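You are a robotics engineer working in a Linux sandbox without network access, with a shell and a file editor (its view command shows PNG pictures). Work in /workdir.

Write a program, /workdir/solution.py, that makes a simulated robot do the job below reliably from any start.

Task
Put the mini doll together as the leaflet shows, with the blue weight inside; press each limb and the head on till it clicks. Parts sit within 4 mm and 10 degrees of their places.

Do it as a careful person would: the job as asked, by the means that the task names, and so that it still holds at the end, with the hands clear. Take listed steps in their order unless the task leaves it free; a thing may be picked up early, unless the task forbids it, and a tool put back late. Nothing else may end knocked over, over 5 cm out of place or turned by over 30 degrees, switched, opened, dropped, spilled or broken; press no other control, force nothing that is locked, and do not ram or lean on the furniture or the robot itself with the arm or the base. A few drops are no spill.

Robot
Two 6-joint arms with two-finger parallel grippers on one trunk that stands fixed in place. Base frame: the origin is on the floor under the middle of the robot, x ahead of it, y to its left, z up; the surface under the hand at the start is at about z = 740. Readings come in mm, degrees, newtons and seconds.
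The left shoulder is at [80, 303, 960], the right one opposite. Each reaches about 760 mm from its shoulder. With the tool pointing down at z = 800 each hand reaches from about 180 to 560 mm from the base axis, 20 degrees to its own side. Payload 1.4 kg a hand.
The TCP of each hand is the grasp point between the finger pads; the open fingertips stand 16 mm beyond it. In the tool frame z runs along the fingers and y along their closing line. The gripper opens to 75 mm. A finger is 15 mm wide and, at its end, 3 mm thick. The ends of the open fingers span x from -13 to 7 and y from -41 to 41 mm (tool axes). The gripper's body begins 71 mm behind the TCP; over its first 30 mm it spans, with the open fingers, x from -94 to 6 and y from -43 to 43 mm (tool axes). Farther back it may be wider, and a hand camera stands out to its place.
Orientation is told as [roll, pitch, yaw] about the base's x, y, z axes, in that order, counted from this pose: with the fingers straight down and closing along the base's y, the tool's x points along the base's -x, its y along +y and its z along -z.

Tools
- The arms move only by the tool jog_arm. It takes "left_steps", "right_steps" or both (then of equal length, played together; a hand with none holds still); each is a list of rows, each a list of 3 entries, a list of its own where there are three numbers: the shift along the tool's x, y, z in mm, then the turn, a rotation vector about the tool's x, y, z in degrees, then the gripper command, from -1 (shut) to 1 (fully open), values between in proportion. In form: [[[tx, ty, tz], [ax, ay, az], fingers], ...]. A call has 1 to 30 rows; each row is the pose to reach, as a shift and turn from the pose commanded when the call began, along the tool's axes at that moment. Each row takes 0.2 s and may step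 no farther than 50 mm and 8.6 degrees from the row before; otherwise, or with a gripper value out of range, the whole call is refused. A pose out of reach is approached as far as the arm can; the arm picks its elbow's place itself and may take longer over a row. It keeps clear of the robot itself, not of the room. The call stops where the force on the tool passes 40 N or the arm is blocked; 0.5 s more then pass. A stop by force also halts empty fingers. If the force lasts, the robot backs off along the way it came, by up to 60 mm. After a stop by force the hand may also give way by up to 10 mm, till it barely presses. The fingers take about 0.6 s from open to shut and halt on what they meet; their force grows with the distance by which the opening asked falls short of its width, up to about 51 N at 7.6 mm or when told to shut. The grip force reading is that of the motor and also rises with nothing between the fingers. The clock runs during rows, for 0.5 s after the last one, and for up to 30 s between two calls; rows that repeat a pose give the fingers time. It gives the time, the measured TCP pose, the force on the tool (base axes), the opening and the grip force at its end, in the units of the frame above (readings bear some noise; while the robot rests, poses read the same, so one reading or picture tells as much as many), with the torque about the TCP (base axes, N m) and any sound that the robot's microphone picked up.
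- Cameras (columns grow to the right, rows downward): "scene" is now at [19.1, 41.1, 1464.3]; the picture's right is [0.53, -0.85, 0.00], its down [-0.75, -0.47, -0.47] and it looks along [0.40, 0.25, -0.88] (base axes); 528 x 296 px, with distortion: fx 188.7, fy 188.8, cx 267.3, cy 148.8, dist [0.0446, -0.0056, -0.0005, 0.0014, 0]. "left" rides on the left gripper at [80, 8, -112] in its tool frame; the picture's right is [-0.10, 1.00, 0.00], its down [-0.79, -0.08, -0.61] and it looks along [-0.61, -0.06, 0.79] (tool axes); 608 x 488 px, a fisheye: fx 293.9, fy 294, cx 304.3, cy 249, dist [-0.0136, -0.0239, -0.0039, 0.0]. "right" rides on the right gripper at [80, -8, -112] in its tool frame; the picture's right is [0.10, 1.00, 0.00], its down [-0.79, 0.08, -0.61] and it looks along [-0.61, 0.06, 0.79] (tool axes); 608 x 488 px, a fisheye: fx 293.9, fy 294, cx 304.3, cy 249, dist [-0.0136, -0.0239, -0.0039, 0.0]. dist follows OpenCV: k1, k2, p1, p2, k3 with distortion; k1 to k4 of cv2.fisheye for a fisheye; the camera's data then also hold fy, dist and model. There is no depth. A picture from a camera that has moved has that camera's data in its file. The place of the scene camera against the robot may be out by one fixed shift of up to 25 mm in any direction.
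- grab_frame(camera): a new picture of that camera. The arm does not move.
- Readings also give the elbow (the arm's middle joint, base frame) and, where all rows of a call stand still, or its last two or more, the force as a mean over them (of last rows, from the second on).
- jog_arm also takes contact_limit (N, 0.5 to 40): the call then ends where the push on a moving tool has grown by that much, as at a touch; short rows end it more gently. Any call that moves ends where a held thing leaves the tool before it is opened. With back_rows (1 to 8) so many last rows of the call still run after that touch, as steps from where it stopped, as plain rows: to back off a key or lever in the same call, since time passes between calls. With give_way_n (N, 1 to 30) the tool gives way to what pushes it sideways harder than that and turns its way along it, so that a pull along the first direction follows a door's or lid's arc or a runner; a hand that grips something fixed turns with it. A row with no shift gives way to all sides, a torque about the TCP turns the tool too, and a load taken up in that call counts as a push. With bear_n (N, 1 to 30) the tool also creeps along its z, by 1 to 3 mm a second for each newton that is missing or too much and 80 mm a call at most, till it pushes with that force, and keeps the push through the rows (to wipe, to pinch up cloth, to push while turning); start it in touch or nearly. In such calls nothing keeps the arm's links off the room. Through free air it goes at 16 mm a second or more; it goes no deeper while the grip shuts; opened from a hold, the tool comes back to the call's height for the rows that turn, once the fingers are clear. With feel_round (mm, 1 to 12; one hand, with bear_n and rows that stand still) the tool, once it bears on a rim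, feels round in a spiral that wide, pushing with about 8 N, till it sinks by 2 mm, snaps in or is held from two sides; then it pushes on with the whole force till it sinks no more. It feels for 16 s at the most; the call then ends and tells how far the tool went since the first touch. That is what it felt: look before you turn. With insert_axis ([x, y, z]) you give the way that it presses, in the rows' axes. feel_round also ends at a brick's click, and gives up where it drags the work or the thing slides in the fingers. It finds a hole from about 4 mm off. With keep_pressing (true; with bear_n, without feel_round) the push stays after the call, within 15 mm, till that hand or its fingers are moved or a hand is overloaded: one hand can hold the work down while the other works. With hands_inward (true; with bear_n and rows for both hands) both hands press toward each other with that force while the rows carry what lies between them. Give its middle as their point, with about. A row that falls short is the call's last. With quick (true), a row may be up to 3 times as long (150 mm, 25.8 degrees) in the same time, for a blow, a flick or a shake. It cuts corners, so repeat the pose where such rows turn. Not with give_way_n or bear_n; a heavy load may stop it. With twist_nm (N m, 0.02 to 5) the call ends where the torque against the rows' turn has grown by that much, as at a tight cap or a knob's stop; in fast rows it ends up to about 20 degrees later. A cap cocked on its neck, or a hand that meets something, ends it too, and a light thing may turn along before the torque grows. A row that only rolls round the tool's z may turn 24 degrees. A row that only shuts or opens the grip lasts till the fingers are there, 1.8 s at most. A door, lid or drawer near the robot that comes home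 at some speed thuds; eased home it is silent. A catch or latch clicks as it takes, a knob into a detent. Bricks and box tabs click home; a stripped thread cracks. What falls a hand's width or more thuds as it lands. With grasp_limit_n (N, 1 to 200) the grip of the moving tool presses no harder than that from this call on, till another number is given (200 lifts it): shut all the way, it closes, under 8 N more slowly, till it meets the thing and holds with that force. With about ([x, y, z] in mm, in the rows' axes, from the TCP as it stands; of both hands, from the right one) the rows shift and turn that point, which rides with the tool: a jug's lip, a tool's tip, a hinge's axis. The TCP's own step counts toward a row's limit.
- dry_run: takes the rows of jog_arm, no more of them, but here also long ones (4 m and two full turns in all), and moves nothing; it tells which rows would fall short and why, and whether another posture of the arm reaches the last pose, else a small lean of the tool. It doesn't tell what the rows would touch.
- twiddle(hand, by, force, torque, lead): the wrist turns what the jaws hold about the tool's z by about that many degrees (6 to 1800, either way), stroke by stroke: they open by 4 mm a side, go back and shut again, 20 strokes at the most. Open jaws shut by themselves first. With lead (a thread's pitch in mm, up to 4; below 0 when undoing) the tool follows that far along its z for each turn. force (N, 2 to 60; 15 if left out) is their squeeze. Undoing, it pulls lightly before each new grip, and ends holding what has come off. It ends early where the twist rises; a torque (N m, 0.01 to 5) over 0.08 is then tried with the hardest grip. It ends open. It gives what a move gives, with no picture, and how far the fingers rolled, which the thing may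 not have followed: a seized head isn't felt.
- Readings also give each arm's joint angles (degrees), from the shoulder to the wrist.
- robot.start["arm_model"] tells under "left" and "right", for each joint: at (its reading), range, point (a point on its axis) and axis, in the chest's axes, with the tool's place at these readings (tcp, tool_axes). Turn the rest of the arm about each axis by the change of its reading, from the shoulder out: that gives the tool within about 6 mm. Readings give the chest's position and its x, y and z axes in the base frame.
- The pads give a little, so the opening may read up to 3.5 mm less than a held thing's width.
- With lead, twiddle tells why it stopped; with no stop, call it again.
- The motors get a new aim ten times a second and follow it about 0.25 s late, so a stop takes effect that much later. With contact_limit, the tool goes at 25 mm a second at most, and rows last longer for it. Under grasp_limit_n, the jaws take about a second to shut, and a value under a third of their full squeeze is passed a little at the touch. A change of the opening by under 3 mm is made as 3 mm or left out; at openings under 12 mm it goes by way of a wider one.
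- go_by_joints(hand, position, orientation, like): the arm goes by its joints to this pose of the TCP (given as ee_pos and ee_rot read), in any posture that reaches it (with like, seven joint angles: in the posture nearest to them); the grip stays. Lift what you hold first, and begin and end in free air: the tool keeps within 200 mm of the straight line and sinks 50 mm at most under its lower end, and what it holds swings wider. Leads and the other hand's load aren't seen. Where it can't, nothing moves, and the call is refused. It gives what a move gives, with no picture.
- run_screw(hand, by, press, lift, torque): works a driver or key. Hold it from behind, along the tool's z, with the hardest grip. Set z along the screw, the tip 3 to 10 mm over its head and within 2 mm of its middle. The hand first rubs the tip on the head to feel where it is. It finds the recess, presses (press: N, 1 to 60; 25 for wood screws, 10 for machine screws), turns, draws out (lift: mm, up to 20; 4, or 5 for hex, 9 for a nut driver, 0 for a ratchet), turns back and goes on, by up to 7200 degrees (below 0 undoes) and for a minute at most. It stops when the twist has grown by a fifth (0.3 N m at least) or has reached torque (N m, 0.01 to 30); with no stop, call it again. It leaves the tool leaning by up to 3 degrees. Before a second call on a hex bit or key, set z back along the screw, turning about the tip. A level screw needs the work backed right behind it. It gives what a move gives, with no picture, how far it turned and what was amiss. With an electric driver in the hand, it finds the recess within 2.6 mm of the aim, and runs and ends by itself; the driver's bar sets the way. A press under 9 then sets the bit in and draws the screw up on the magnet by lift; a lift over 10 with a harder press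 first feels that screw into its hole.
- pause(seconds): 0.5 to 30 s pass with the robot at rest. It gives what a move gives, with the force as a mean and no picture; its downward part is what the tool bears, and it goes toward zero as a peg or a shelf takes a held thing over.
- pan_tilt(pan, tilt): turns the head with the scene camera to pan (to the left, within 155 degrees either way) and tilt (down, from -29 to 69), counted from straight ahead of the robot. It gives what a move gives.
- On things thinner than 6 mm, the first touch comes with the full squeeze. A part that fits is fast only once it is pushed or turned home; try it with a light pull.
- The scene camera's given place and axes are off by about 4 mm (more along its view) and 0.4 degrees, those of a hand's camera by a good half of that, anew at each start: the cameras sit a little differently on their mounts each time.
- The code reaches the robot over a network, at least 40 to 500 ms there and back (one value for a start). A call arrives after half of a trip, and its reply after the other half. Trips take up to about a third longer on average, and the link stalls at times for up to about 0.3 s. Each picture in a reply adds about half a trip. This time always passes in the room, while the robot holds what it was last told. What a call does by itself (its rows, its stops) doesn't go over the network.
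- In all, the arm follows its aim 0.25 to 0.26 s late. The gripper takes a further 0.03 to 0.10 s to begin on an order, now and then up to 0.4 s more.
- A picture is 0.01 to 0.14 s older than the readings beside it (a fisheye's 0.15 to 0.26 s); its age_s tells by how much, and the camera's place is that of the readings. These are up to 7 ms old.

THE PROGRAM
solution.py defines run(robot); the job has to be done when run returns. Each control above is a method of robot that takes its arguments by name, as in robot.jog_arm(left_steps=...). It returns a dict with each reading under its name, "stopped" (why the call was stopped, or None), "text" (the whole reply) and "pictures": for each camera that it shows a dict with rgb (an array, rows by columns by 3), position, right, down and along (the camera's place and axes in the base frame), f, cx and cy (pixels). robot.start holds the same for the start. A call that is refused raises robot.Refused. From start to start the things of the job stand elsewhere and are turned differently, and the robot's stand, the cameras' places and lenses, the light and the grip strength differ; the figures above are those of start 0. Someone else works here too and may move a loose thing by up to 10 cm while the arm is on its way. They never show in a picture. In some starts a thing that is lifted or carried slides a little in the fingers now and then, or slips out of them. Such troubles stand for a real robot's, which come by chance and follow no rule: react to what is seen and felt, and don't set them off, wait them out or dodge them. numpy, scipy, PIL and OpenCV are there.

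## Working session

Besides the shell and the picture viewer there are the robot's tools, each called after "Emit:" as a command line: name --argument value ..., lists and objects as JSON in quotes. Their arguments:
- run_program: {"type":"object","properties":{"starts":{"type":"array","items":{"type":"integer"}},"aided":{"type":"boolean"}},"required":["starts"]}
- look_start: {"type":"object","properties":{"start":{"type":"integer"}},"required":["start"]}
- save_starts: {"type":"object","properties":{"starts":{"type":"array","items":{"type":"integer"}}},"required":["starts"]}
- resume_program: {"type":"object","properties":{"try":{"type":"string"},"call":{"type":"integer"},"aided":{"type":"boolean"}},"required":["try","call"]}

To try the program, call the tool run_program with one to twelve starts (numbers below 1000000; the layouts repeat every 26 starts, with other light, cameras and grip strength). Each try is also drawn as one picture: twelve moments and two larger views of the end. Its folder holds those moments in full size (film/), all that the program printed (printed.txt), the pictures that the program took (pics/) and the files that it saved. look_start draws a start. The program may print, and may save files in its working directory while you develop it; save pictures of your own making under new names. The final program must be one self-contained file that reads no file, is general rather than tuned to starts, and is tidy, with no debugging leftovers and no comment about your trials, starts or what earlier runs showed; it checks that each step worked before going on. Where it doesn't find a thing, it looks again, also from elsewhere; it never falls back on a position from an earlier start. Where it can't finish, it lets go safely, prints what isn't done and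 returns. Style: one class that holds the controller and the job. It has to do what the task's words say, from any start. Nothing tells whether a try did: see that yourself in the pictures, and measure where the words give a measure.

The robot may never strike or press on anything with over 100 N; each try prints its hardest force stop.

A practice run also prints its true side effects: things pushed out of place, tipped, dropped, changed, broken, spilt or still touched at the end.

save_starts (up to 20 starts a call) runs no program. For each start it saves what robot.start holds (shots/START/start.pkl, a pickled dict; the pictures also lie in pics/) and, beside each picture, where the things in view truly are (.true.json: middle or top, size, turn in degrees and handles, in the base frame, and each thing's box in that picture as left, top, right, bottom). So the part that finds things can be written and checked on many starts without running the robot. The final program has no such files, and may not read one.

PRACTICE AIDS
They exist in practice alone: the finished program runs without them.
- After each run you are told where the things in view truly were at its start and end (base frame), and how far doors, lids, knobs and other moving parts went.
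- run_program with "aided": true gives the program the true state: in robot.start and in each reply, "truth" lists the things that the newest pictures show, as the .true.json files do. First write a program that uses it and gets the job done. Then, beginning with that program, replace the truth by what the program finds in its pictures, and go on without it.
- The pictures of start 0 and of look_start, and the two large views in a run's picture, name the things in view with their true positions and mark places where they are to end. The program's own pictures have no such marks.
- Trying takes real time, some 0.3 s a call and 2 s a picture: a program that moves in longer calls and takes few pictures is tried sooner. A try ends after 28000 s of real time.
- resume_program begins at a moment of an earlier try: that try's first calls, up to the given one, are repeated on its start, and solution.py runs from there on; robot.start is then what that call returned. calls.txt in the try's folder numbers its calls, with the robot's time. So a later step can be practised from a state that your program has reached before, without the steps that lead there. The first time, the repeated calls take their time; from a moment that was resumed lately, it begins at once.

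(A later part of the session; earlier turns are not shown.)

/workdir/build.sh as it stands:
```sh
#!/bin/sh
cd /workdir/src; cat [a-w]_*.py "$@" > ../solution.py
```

```bash
cd /workdir; cat src/n_skills.py src/o_run.py src/x_dev.py
```

```text
    # --------------------------------------------------------------- handling

    def find_in_place(self, hand, part):
        """Looks at a part that is about to be touched, which must not have gone far."""
        before = self.where(part)
        if not self.look(hand, part) and not self.look(hand, part, any_way=True):
            if part.pose is not None:
                self.forget(part)
            raise Setback("the %s is not where it was" % part.kind)
        change = twist_of(inverse(before) @ self.where(part))
        if norm(change[:3]) > 40 or norm(change[3:]) > 25:
            raise Setback("the %s has moved" % part.kind)

    def grip(self, hand, part, grasp):
        """Comes down on a part, looking on the way, and shuts the fingers on it."""
        hand.asked = HOLDS[part.kind][0]
        self.travel(hand, raised(self.where(part) @ grasp, HOVER))
        for heights, step in (((HOVER, 40), 12), ((40, 14), 8), ((14, 0), 4)):
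            self.find_in_place(hand, part)
            goal = self.where(part) @ grasp
            if not self.fits(hand, goal, hand.asked, self.family(part)):
                raise Setback("no room to take the %s" % part.kind)
            self.check(hand, self.slide(hand, *raised(goal, np.array(heights)), step=step))
        self.look(hand, part)
        self.settle(hand, self.where(part) @ grasp, 1.0, tries=6)
        self.check(hand, self.set_grip(hand, 0))
        if hand.opening < 3:
            raise Setback("the fingers missed the %s" % part.kind)
        self.put_in_fingers(hand, part)

    def inspect(self, hand, part):
        """Finds how a part sits in the fingers, in which it may have slid; tells whether it shows."""
        for mm, degrees in ((1, 3), (4, 12), (7, 30)):
            self.loosen(part, mm, degrees)
            if self.look(hand, part):
                return True
            self.check(hand, True)
        return False

    def pick(self, hand, part, grasp):
        self.park(self.other(hand))
        if part.parent is hand:
            return
        self.grip(hand, part, grasp)
        self.hand_over(part, hand)
        self.inspect(hand, part)
        self.check(hand, self.slide(hand, raised(self.where(hand), 30), step=8))

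    def release(self, hand, part):
        """Opens the fingers round a part, which settles as they do, and looks at it."""
        self.set_grip(hand, HOLDS[part.kind][0])
        self.slacken(hand, 1)
        self.loosen(self.root(part), 1, 2)
        self.look(hand, part)

    def withdraw(self, hand, back=0):
        """Backs off by so much and rises clear."""
        clear, hand.way_out = self.where(hand) @ shift(0, 0, -back), None
        self.slide(hand, clear, raised(clear, HOVER - back), step=8)

    def put_down(self, hand, part, station):
        """Sets the held part down till it bears on the table."""
        def goal(height):
            return raised(station @ inverse(part.pose), height)

        self.travel(hand, goal(HOVER))
        for height, step in ((30, 12), (7, 6)):
            self.inspect(hand, part)
            if not self.fits(hand, goal(0), hand.opening, self.family(part)):
                raise Setback("no room to set the %s down" % part.kind)
            self.check(hand, self.slide(hand, goal(height), step=step))
        self.settle(hand, goal(6), 1.0, tries=6)
        self.check(hand, self.slide(hand, goal(-6), step=3, learn=False))
        self.play([(hand, np.array([hand.q + hand.bias] * 3))])
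        self.hand_over(part, None)
        self.loosen(part, 1.5, 4)
        self.put_on_table(part)
        self.release(hand, part)
        self.withdraw(hand)
        self.loosen(part, 1, 2)
        self.find_in_place(hand, part)

    # ------------------------------------------------------------- assembling

    def aimed(self, plan, gap, aside=0):
        """Tool pose at which the held part is so far out of its seat."""
        return self.where(self.torso) @ shift(plan.job.out * gap + aside) @ plan.seat @ inverse(plan.part.pose)

    def offset(self, plan):
        """How far the part is out of its seat and how far aside, in the torso's frame, and by how much it is turned."""
        pose = inverse(self.where(self.torso)) @ self.where(plan.part)
        away, turned = pose[:3, 3] - plan.seat[:3, 3], norm(twist_of(inverse(plan.seat) @ pose)[3:])
        return away @ plan.job.out, away - plan.job.out * (away @ plan.job.out), turned

    def watch(self, plan, touched=0.0):
        """The cameras look at the part and the doll, which may have given way where they were touched."""
        for doubt in (touched, touched + 1.5, touched + 4):
            self.loosen(plan.part, 0.1 + doubt, 0.3 + 2.5 * doubt)
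            self.loosen(self.torso, 0.1 + doubt, 0.3 + 2 * doubt)
            seen = {}
            for hand in plan.watchers:
                self.slacken(hand, 0.15 + min(touched, 0.5))
                self.look(hand, self.torso, plan.part)
                seen[hand] = {part for part in self.parts if part.fit and part.fit.good}
            self.check(plan.hand, True)
            together = plan.holder or plan.part is self.soother
            if (set.union(*seen.values()) if together else seen[plan.watchers[0]]) >= {self.torso, plan.part}:
                return
        raise Setback("lost sight of the %s or of the doll" % plan.part.kind)

    def observe(self, plan):
        """The other hand lends its camera, from the side."""
        helper, job = self.other(plan.hand), plan.job
        lane = [self.where(plan.hand), self.aimed(plan, job.entry), raised(self.aimed(plan, 0), HOVER)]
        lane = self.body(plan.hand, np.array(lane), plan.hand.opening)
        points = apply(self.where(self.torso), plan.seat[:3, 3] + np.outer(job.entry + np.array([0, -20, 50]), job.out))
        sight = points[0] - (self.aimed(plan, job.entry) @ plan.hand.mount)[:3, 3]
        tool = self.viewpoint(helper, points, 160, 70 if job.out[2] else 55, lane.reshape(-1, 4), sight)[1]
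        if tool is not None:
            self.travel(helper, tool)
            plan.watchers.insert(0, helper)

    def hold(self, plan):
        """The other hand takes the torso and holds it down."""
        helper, site, job = self.other(plan.hand), self.where(self.torso), plan.job
        cost, blocked = self.assess(helper, site @ job.holds, OPEN, self.family(self.torso), [plan.part])
        apart = ball_gaps(self.body(helper, site @ job.holds, OPEN),
                          self.body(plan.hand, self.aimed(plan, 0), plan.hand.opening)).min(1)
        cost += self.bother(blocked) * 10 + 2 * np.clip(1 - apart / 30, 0, 2) ** 2 + 25 * job.holds[:, 1, 1] ** 2
        if cost.min() > 10:
            raise Setback("no room to hold the torso")
        self.grip(helper, self.torso, shift(job.out) @ job.holds[cost.argmin()])
        plan.holder, plan.watchers = helper, [helper, plan.hand]
        self.put_on_table(self.torso)
        self.watch(plan, 0.7)

    def engage(self, plan):
        """Strokes towards the seat, each aimed by how the last one missed, till the part has entered."""
        hand, entry, aim = plan.hand, plan.job.entry, np.zeros(3)
        magnet = plan.part is self.soother
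        for attempt in range(12):
            self.check(hand, self.slide(hand, self.aimed(plan, entry + 12, aim), step=4))
            self.check(hand, self.slide(hand, self.aimed(plan, entry + 3, aim), step=1.5, learn=False))
            self.watch(plan)
            gap, aside, _ = self.offset(plan)
            if norm(aside) < (2 if magnet else 0.8) + 0.15 * attempt and not self.clicked:
                depth = 2 + 0.3 * attempt if magnet else 6
                self.check(hand, self.slide(hand, self.aimed(plan, entry - depth, aim), step=1.2, learn=False))
                if not self.clicked:
                    self.watch(plan, 0.5)
                    gap, aside, _ = self.offset(plan)
            if self.clicked or (gap < entry - 2.5 and not magnet):
                return
            aim -= 0.6 * aside
        raise Setback("the %s won't enter" % plan.part.kind)

    def pulse(self, plan, force, lean):
        """One push on the part, with the holder pushing back. Leaning keeps the hands' bodies apart."""
        site = self.where(self.torso)
        push, point = -force * site[:3, :3] @ plan.job.out, apply(site, plan.seat[:3, 3])
        leads = [(plan.hand, self.strain(plan.hand, push, point))]
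        if plan.holder:
            leads.append((plan.holder, self.strain(plan.holder, -0.7 * push, point)
                          + self.strain(plan.holder, -0.4 * force * UP, site[:3, 3])))
        shares, plans = np.r_[np.linspace(0, 1, 8), 1, 1, np.linspace(1, 0, 7)], []
        for hand, lead in leads:
            tools = forward(hand.name, backward(hand.name, hand.command) + lead * shares[:, None])
            plans.append((hand, backward(hand.name, tools @ turn(1, -lean * shares))))
        return self.play(plans)

    def press(self, plan):
        """Pushes harder and harder till the part clicks, and enters it anew where it has come askew."""
        force, lean = 8, 0
        for _ in range(12):
            gap, aside, turned = self.offset(plan)
            if not self.clicked and (gap > plan.job.entry - 2 or norm(aside) > 2 or turned > 4):
                self.check(plan.hand, self.slide(plan.hand, self.aimed(plan, gap, aside), step=1.5, learn=False))
                self.engage(plan)
            done = self.clicked or self.pulse(plan, force, lean)
            if self.clicked:
                return
            force, lean = (min(force + 3, 28), lean) if done else (force, min(lean + 6, 18))
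            self.watch(plan, 0.7)
        raise Setback("the %s doesn't click" % plan.part.kind)

    def seated(self, plan):
        """Whether the picture just taken, or one from elsewhere, shows the part at its place."""
        for slope in (None, 50, 25, 65, 40):
            if slope:
                self.loosen(self.torso, 1, 2)
                self.visit(apply(self.where(plan.part), plan.part.model.middle)[None], 170, slope, self.torso, plan.part)
            if self.torso.pose is None:
                return False
            if plan.part.fit and plan.part.fit.good:
                gap, aside, turned = self.offset(plan)
                if np.hypot(gap, norm(aside)) < 4 and turned < 10:
                    return True
        return False

    def assemble(self, plan):
        """Takes the part, brings it to its seat, makes it fast and lets go."""
        hand, part, job = plan.hand, plan.part, plan.job
        plan.holder, plan.watchers, part.firm = None, [hand], True
        self.pick(hand, part, plan.grasp)
        self.travel(hand, raised(self.aimed(plan, job.entry + RUN_UP), 50 - 35 * job.out[2]))
        shows = self.inspect(hand, part)
        self.find_in_place(hand, self.torso)
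        lane = np.array([self.aimed(plan, gap) for gap in (RELEASE * (part is self.weight), job.entry + RUN_UP)])
        if not (shows and self.fits(hand, lane, hand.opening, [part]) and tilt_of(lane[0]) > job.tilts[0] - 6):
            part.firm = False
            raise Setback("the %s has slid in the fingers" % part.kind)
        self.check(hand, self.slide(hand, raised(self.aimed(plan, job.entry + RUN_UP), 12 - 12 * job.out[2]), step=8))
        self.observe(plan)
        self.watch(plan, 2)
        hand.way_out, self.clicked = self.where(self.torso)[:3, :3] @ job.out * (job.entry + 20), False
        self.engage(plan)
        if part is self.weight:
            self.slide(hand, self.aimed(plan, RELEASE), step=4, learn=False)
        elif not self.clicked:
            if job.holds is not None:
                self.hold(plan)
            self.press(plan)
        self.assume(part, self.torso, plan.seat, 1, 3)
        self.release(hand, part)
        seen = part.fit.good
        self.withdraw(hand, 25 if part is self.soother else 0)
        self.look(hand, self.torso, part)
        if plan.holder:
            self.park(hand)
            self.release(plan.holder, self.torso)
            self.withdraw(plan.holder)
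        if not (seen or self.seated(plan)):
            self.forget(part)
            raise Setback("the %s is not at its place" % part.kind)
        self.jobs.remove(job)
        self.done.append(plan)
        for other in self.parts:
            other.moves = 0

    # ---------------------------------------------------------- the whole job

    def recover(self):
        """After a setback: draws a part back from its seat, lets go of whatever is not carried, and rises."""
        self.note(self.robot.pause(seconds=1))
        for hand in sorted(self.hands, key=lambda h: not self.held(h)):
            if self.held(hand) and hand.opening < 3:
                self.forget(self.held(hand))
            if hand.asked == 0 and not self.held(hand):
                self.play([(hand, np.linspace(backward(hand.name, hand.command), hand.q, 5))])
                self.set_grip(hand, hand.wide)
            if hand.way_out is not None:
                self.slide(hand, shift(hand.way_out) @ self.where(hand), step=4)
            if self.where(hand)[2, 3] < TABLE + 2 * HOVER:
                self.withdraw(hand)
            hand.way_out = None
        if self.torso.pose is not None and not self.torso.parent:
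            self.loosen(self.torso, 2, 4)

    def review(self):
        """Looks whether all that shows on the doll is still at its place; what isn't is to be done again."""
        for plan in self.done[::-1]:
            hidden = plan.part is self.weight and self.head.parent is self.torso
            if not (hidden or self.seated(plan)):
                if self.torso.pose is None:
                    return
                self.done.remove(plan)
                self.jobs = sorted(self.jobs + [plan.job], key=lambda job: job.rank)
                self.forget(plan.part)
        self.shaken = False

    def step(self):
        """Does the next thing that is to be done."""
        if not self.shots:
            self.survey()
        elif self.missing():
            if not self.search(*self.missing()):
                self.setbacks += 4
                raise Setback("not found: " + ", ".join(part.kind for part in self.missing()))
        elif self.shaken and self.where(self.torso)[2, 2] > 0.95 and not self.carried():
            self.review()
        else:
            plan = self.prepare()
            if plan:
                self.assemble(plan)
                self.setbacks, self.shaken = 0, not self.jobs

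    def finish(self):
        """Sets down what is still held and takes both hands clear."""
        for _ in range(3):
            try:
                if self.carried():
                    self.restage(self.carried())
                for hand in sorted(self.hands, key=lambda h: -self.where(h)[2, 3]):
                    self.park(hand)
                return
            except (Setback, self.robot.Refused):
                self.recover()

    def run(self):
        for _ in range(120):
            if self.setbacks > 14 or not (self.jobs or self.shaken):
                break
            try:
                self.step()
            except (Setback, self.robot.Refused) as setback:
                print("Setback:", setback)
                self.setbacks += 1
                self.recover()
        self.finish()
        print("Not fitted: " + ", ".join(job.kind for job in self.jobs) if self.jobs else "The doll is put together.")


def run(robot):
    DollMaker(robot).run()


import pickle, time, os, sys, types
sys.modules['rec'] = types.ModuleType('rec'); sys.modules['rec'].Record = Record; Record.__module__ = 'rec'
np.set_printoptions(precision=2, suppress=True, linewidth=190)


def true_pose(t):
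    c = np.array(t['centre'], float); n = t['name'].split()[-1]
    if n in ('torso', 'head'):
        return n, shift(c[0], c[1], TABLE) @ turn(2, t['yaw'] - 90) @ shift(-2.2 * (n == 'head'), 0, 0)
    if n == 'leg':
        return n, shift(c[0], c[1], TABLE) @ turn(2, t['yaw'] + 173.3) @ shift(-40, 0, 0) @ REST[n]
    if n == 'arm':
        n, s = ('left arm', 1) if t['tilt'] == 94 else ('right arm', -1)
        return n, shift(c[0], c[1], TABLE) @ turn(2, t['yaw'] + 90 * s) @ shift(-22.5, 20 * s, 0) @ REST[n]
    return n, shift(c[0], c[1], TABLE)


class Counting:
    def __init__(s, robot):
        s.r = robot; s.start = robot.start; s.Refused = robot.Refused; s.n = 0; s.last = robot.start; s.truth = robot.start.get('truth')
    def __getattr__(s, k):
        def f(**kw):
            s.n += 1; s.last = getattr(s.r, k)(**kw)
            if s.last.get('truth'): s.truth = s.last['truth']
            if s.last.get('stopped'): print('#%d STOPPED' % s.n, s.last['stopped'])
            extra = [l for l in s.last['text'].split('\n') if not l.startswith(('left', 'right', 'clock', 'chest', 'head pan', 'stops so far', 'stopped in'))]
            extra += [l for l in s.last['text'].split('\n') if 'reach' in l]
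            if extra and k != 'grab_frame': print('#%d' % s.n, k, extra)
            return s.last
        return f


class Trial(DollMaker):
    quiet = True
    def __init__(s, robot):
        os.makedirs('dbg', exist_ok=True)
        if 'BLOB' in globals():
            s.robot = Counting(robot); s.models = build_models(); s.load(BLOB)
        else: super().__init__(Counting(robot))
    def say(s, *a): print('#%d' % s.robot.n, *a)
    def state(s, full):
        return pickle.dumps({k: v for k, v in s.__dict__.items() if k not in ('robot', 'models', 'view', 'shots', 'plan') and (full or k != 'room')}, 4)
    def dump(s, name):
        for p in s.parts: p.model = None
        views = [h.__dict__.pop('view', None) for h in s.hands]
        open('dbg/%s.pkl' % name, 'wb').write(pickle.dumps((s.robot.n, s.state(not name.isdigit()))))
        for p in s.parts: p.model = s.models[p.kind]
        for h, v in zip(s.hands, views): h.view = v
    def load(s, blob):
        s.robot.n, st = pickle.loads(blob); s.__dict__.update(pickle.loads(st)); s.shots = [None]; s.clicked = False; s.__dict__.setdefault('shaken', False)
        for j in s.jobs:
            for k in list_jobs():
                if k.kind == j.kind and norm(k.seats[0, :3, 3] - j.seats[0, :3, 3]) < 12: j.__dict__.update(k.__dict__)
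        for h in s.hands: h.view = Record(focal=np.array([294., 294]), centre=np.array([304., 246]), lens=[0, -.0039, -.0239, -.0136, 1], green=np.zeros((488, 608)))
        for p in s.parts: p.model = s.models[p.kind]
    def snapshot(s, hand):
        v = super().snapshot(hand); s.dump('%04d' % s.robot.n)
        pickle.dump(dict(s.robot.last['pictures'][hand.name], rgb=cv2.imencode('.png', v.rgb)[1], hand=hand.name), open('dbg/%04d.pic' % s.robot.n, 'wb'))
        return v
    def draw(s, view):
        k = 2; im = cv2.resize((255 * (view.rgb / 255.) ** .7).astype(np.uint8), None, fx=k, fy=k, interpolation=cv2.INTER_CUBIC)
        for p in s.known():
            l = outline(view, p.model, s.expectation(view, p).pose, s.surroundings(view, p))
            if len(l.point) < 3: continue
            find_edges(view, l, 3)
            for uv, q, o in zip(project(view, l.point), l.sure, l.offset):
                cv2.circle(im, tuple(np.round(uv * k + .5).astype(int).tolist()), 1, (80, 80, 255) if q < .3 else (0, 255, 0) if abs(o) < 1 else (255, 0, 0), -1)
        cv2.imwrite('dbg/%04d_%s.jpg' % (s.robot.n, view.hand.name), im[..., ::-1])
    def look(s, hand, *wanted, **kw):
        r = super().look(hand, *wanted, **kw); s.draw(hand.view)
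        s.say('look', hand.name, r, ' '.join('%s%s:%.2f/%d/%d' % ('' if p.fit.good else '!', p.kind.replace(' ', '')[:5], p.fit.match, p.fit.shown, p.fit.oddness) for p in s.known() if p.fit and p.fit.shown > 15))
        return r
    def settle(s, hand, goal, within=0.6, point=(0, 0, 0), *a, **kw):
        n = s.robot.n; r = super().settle(hand, goal, within, point, *a, **kw)
        if not s.quiet or not r: s.say('settle', hand.name, r, s.robot.n - n, twist_about(apply(s.where(hand), point), goal @ inverse(s.where(hand))), 'bias', hand.bias, 'band', hand.band)
        return r
    def follow(s, hand, path, learn=True, extra=0.):
        q0, c0 = hand.q.copy(), backward(hand.name, hand.command); r = super().follow(hand, path, learn, extra)
        with open('dbg/follow.txt', 'a') as f: print(s.robot.n, hand.index, int(learn), len(path), *np.r_[q0, c0, path[-1], backward(hand.name, hand.command), hand.q].round(3), file=f)
        return r
    def from_truth(s, things):
        for t in things:
            k, P = true_pose(t)
            for p in s.parts:
                if p.kind == k and (p.pose is None or norm(p.pose[:3, 3] - P[:3, 3]) < 20):
                    if p.pose is None: s.assume(p, None, P, 2, 3); s.put_on_table(p)
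                    break
    def refresh_map(s):
        if s.shots[0] is not None: super().refresh_map()
    def pick(s, hand, part, grasp):
        s.say('PICK', hand.name, part.kind, 'at', twist_of(s.where(part)), 'tilt %.0f' % tilt_of(s.where(part) @ grasp)); super().pick(hand, part, grasp)
        s.say('picked', hand.opening, twist_of(grasp @ part.pose))
    def put_down(s, hand, part, station):
        s.say('PUT', twist_of(station)); super().put_down(hand, part, station); s.say('put', twist_of(inverse(station) @ s.where(part)))
    def watch(s, plan, touched=0.):
        a = twist_of(inverse(s.where(s.torso) @ plan.seat) @ s.where(plan.part)); super().watch(plan, touched)
        s.say('read', a[:3], 'seen', twist_of(inverse(s.where(s.torso) @ plan.seat) @ s.where(plan.part)), 'F', plan.hand.force)
    def prepare(s):
        s.dump('P%04d' % s.robot.n); return super().prepare()
    def hold(s, plan):
        s.plan = plan; s.dump('hold%04d' % s.robot.n); s.say('HOLD'); super().hold(plan)
    def pulse(s, plan, *a):
        r = super().pulse(plan, *a); s.say('pulse', plan.job.kind, a, r, 'SNAP' * s.clicked); return r
    def press(s, plan):
        s.plan = plan; s.dump('press%04d' % s.robot.n); super().press(plan)
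    def assemble(s, plan):
        s.say('JOB', plan.job.kind); super().assemble(plan); s.say('done', plan.job.kind, twist_of(inverse(plan.seat) @ plan.part.pose))
    def recover(s):
        import traceback; s.say('RECOVER', [(f.name, f.lineno) for f in traceback.extract_tb(sys.exc_info()[2])][2:]); super().recover()
    def forget(s, part):
        s.say('FORGET', part.kind); super().forget(part)
    def accept(s, view, part, fit, anew):
        super().accept(view, part, fit, anew)
        if anew: s.say('FOUND', part.kind, twist_of(s.where(part)).round(), 'merit %.2f' % fit.merit)


def run(robot):
    Trial(robot).run()
```

```bash
cd /workdir; ./build.sh x_dev.py; python3 -c "import solution"; cat dev/q.sh; cat dev/p.sh; cat dev/fall.py; cat dev/fake.py
```

```text
#!/bin/sh
# q.sh RUN: the main events of every start of a run
for d in /workdir/runs/$1*; do echo "== $d"; sed '/^Traceback/,$d' $d/printed.txt | grep -v -e ' look ' -e ' read ' -e ' settle ' -e 'heard: snap' -e ' picked ' -e ' put ' -e ' PUT ' -e ' HOLD' -e ' JOB '| sed 's/  */ /g; s/\.[0-9]*//g' | cut -c1-150 | tr '\n' ';' | sed 's/ at \[[^]]*\]//g'; echo; done
#!/bin/sh
# p.sh RUN [all]: the printed log without traceback, and without successful looks unless asked
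f=$(ls -d /workdir/runs/$1* | head -1)/printed.txt
if [ -z "$2" ]; then sed '/^Traceback/,$d' $f | grep -v 'look [a-z]* True' | cut -c1-190; else sed '/^Traceback/,$d' $f | sed -n "/^#$2 /,/^#$3 /p" | cut -c1-170; fi
from fake import *
import fake
CASES={'weight':(2,turn(1,90)),'leg':(3,turn(0,100)),'arm':(5,turn(0,180)),'head':(1,turn(1,-100)@turn(2,40)),'torso':(0,turn(1,-90)),'soother':(7,turn(1,113))}
class Fallen(Fake):
    def setup(s,n,seed=0):
        super().setup(n,seed); k,R=CASES[CASE[0]]; p=s.parts[k]; m=apply(p.pose,p.model.middle)
        P=turn(2,s.random.uniform(0,360)+n*50)@R; P=shift(*(m-apply(P,p.model.middle))[:2],TABLE-apply(P,p.model.hull)[:,2].min())@P; p.pose=P
    def put_on_table(s,part):
        P=s.where(part); Q=P@inverse(REST[part.kind]); a=np.arccos(min(Q[2,2],1))/RAD
        if a>1: s.log[-1]+='(tip%d)'%a
        if a<SETTLES[part.kind]+1: part.pose=shift(P[0,3],P[1,3],TABLE)@turn(2,np.arctan2(Q[1,0]-Q[0,1],Q[0,0]+Q[1,1])/RAD)@REST[part.kind]
    def find_in_place(s,hand,part): pass
fake.Fake=Fallen; CASE=[None]
def j(a):
    CASE[0]=a[0]; import io,contextlib; f=io.StringIO()
    with contextlib.redirect_stdout(f): s=job(a[1])
    key={'arm':'larm'}.get(a[0],a[0]); print(a[0],f.getvalue().split('|')[0],*[l for l in s.log if key in l or 'SETB' in l],flush=True)
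from multiprocessing import Pool
Pool(2).map(j,[(c,n) for c in sys.argv[1].split(',') for n in map(int,sys.argv[2:])],1)
from off import *
import time,traceback
class Fake(DollMaker):
    def setup(s,n,seed=0):
        s.room,poses=pickle.load(open('/workdir/tmp/room%d.pkl'%n,'rb')); s.log=[]; s.n=n; s.film=[]; s.random=np.random.default_rng(seed); s.calls=0; s.looks=0
        T=truth(n); d=np.median([min((p[:3,3]-P[:3,3] for k,P in T),key=norm) for p in poses if p is not None],0)*(1,1,0)
        for p,P in zip(s.parts,poses):
            if P is None: P=shift(d)@max((Q for k,Q in T if k==p.kind),key=lambda Q:min(norm(Q[:3,3]+d-x[:3,3]) for x in poses if x is not None))
            P=shift(P[0,3],P[1,3],TABLE)@turn(2,azimuth(P[:3,0]))@REST[p.kind]; s.assume(p,None,P,1,1)
        for h in s.hands: h.q=s.joints_for(h,s.home(h)); h.command=forward(h.name,h.q); h.parked=True; h.adrift=False; h.band*=0; h.view=Record(focal=np.array([294., 294]), centre=np.array([304., 246]), lens=[0, -.0039, -.0239, -.0136, 1], green=np.zeros((488, 608)))
    def survey(s): pass
    def refresh_map(s): pass
    def put_on_table(s,part):
        P=s.where(part)
        if (P@inverse(REST[part.kind]))[2,2]>.9: part.pose=shift(P[0,3],P[1,3],TABLE)@turn(2,azimuth(P[:3,0]))@REST[part.kind]
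    def look(s,hand,*w,**k):
        s.looks+=1
        for p in s.parts: p.fit=Record(good=True)
        return True
    def follow(s,hand,path,learn=True,extra=0):
        s.calls+=1; m=joint_margin(path).min()
        if m<0: s.log.append('LIMIT%.0f'%m)
        hand.q=path[-1].copy(); hand.command=forward(hand.name,hand.q); hand.opening=hand.asked or hand.opening; return True
    def play(s,plans,**o): s.clicked=True; return True
    def watch(s,plan,t=0):
        s.looks+=2
        if plan.part is s.soother and s.offset(plan)[0]<1: s.clicked=True
    def strain(s,*a): return np.zeros(6)
    def set_grip(s,hand,o,**k): hand.opening=o or max(hand.asked-26,8); hand.asked=o; return True
    def shot(s): s.film.append(([(p.kind,moved_balls(s.where(p),p.model.balls)) for p in s.known()],[s.body(h,s.where(h),h.opening) for h in s.hands],s.log[-1]))
    def pick(s,hand,part,grasp):
        s.log.append('%s:%s(%d)'%(hand.name[0].upper(),part.kind.replace('left ','l').replace('right ','r'),round(float(tilt_of(s.where(part)@grasp))))); super().pick(hand,part,grasp); s.shot()
    def put_down(s,hand,part,st):
        s.log[-1]+='>%d,%d,%d'%(st[0,3],st[1,3],azimuth(st[:3,0])); super().put_down(hand,part,st); s.shot()
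    def engage(s,plan):
        super().engage(plan); s.log[-1]+='*%d%s'%(tilt_of(s.where(plan.hand)),'' if len(plan.watchers)>1 else ' NOOBS'); s.shot()
        g=ball_gaps(*[s.body(h,s.where(h),h.opening) for h in s.hands]).min()
        if g<10: s.log.append('ARMS%.0f'%g)
    def route(s,hand,goal):
        path=super().route(hand,goal); c=s.clearance(hand,path).min()
        if c<3:
            cs=s.clearance(hand,path); k=cs.argmin(); b=s.body(hand,forward(hand.name,path[k]),hand.opening if s.held(hand) else hand.asked); room,parts=s.gaps(b,s.family(s.held(hand)) if s.held(hand) else ()); o=s.other(hand)
            s.log.append('CLOSE%.0f[%s %d/%d room%.0f %s%.0f arms%.0f]'%(c,hand.name[0],k,len(path),room,s.parts[parts.argmin()].kind,parts.min(),ball_gaps(b,s.body(o,s.where(o),o.opening)).min()))
        return path
def draw(s):
    ims=[]
    for parts,hands,name in s.film:
        r=s.room; im=cv2.resize(np.dstack([(r.tall<0)*155,(r.edge>0)*60+r.flat*30,r.flat*(r.edge<=0)*100]).astype(np.uint8)[10:95,45:145],None,fx=4,fy=4,interpolation=0)
        def circ(b,c,t): 
            for x,y,z,q in b: cv2.circle(im,(int((y+455)*.4),int((x+5)*.4)),int(q*.4),c,t)
        for k,b in parts: circ(b,{'weight':(255,100,0),'soother':(255,255,0),'torso':(255,255,255),'head':(50,80,160)}.get(k,(120,160,255)),-1)
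        for b in hands: circ(b[::2],(160,160,160),1)
        ims.append(im[::-1,::-1].copy())
    sheet(ims,[f[2] for f in s.film],n=5)
def job(n,seed=0,show=False):
    s=maker(survey_replies(0)[0],Fake); s.setup(n,seed); t=time.time()
    try:
        for i in range(24):
            if not s.jobs: break
            plan=s.prepare()
            if plan: s.assemble(plan)
    except Setback as e:
        s.log.append('SETBACK %s'%e)
        if show: traceback.print_exc()
    print('%2d %3.0fs moves %d left %d |'%(n,time.time()-t,sum('>' in l for l in s.log),len(s.jobs)),' '.join(s.log),flush=True)
    if show: draw(s); print(s.calls,s.looks)
    return s
def j2(n): job(n%26,n//26)
if __name__=='__main__':
    if len(sys.argv)==2: job(int(sys.argv[1])%26,int(sys.argv[1])//26,True)
    else:
        from multiprocessing import Pool
        Pool(2).map(j2,[int(a) for a in sys.argv[1:]] or range(26),1)
```

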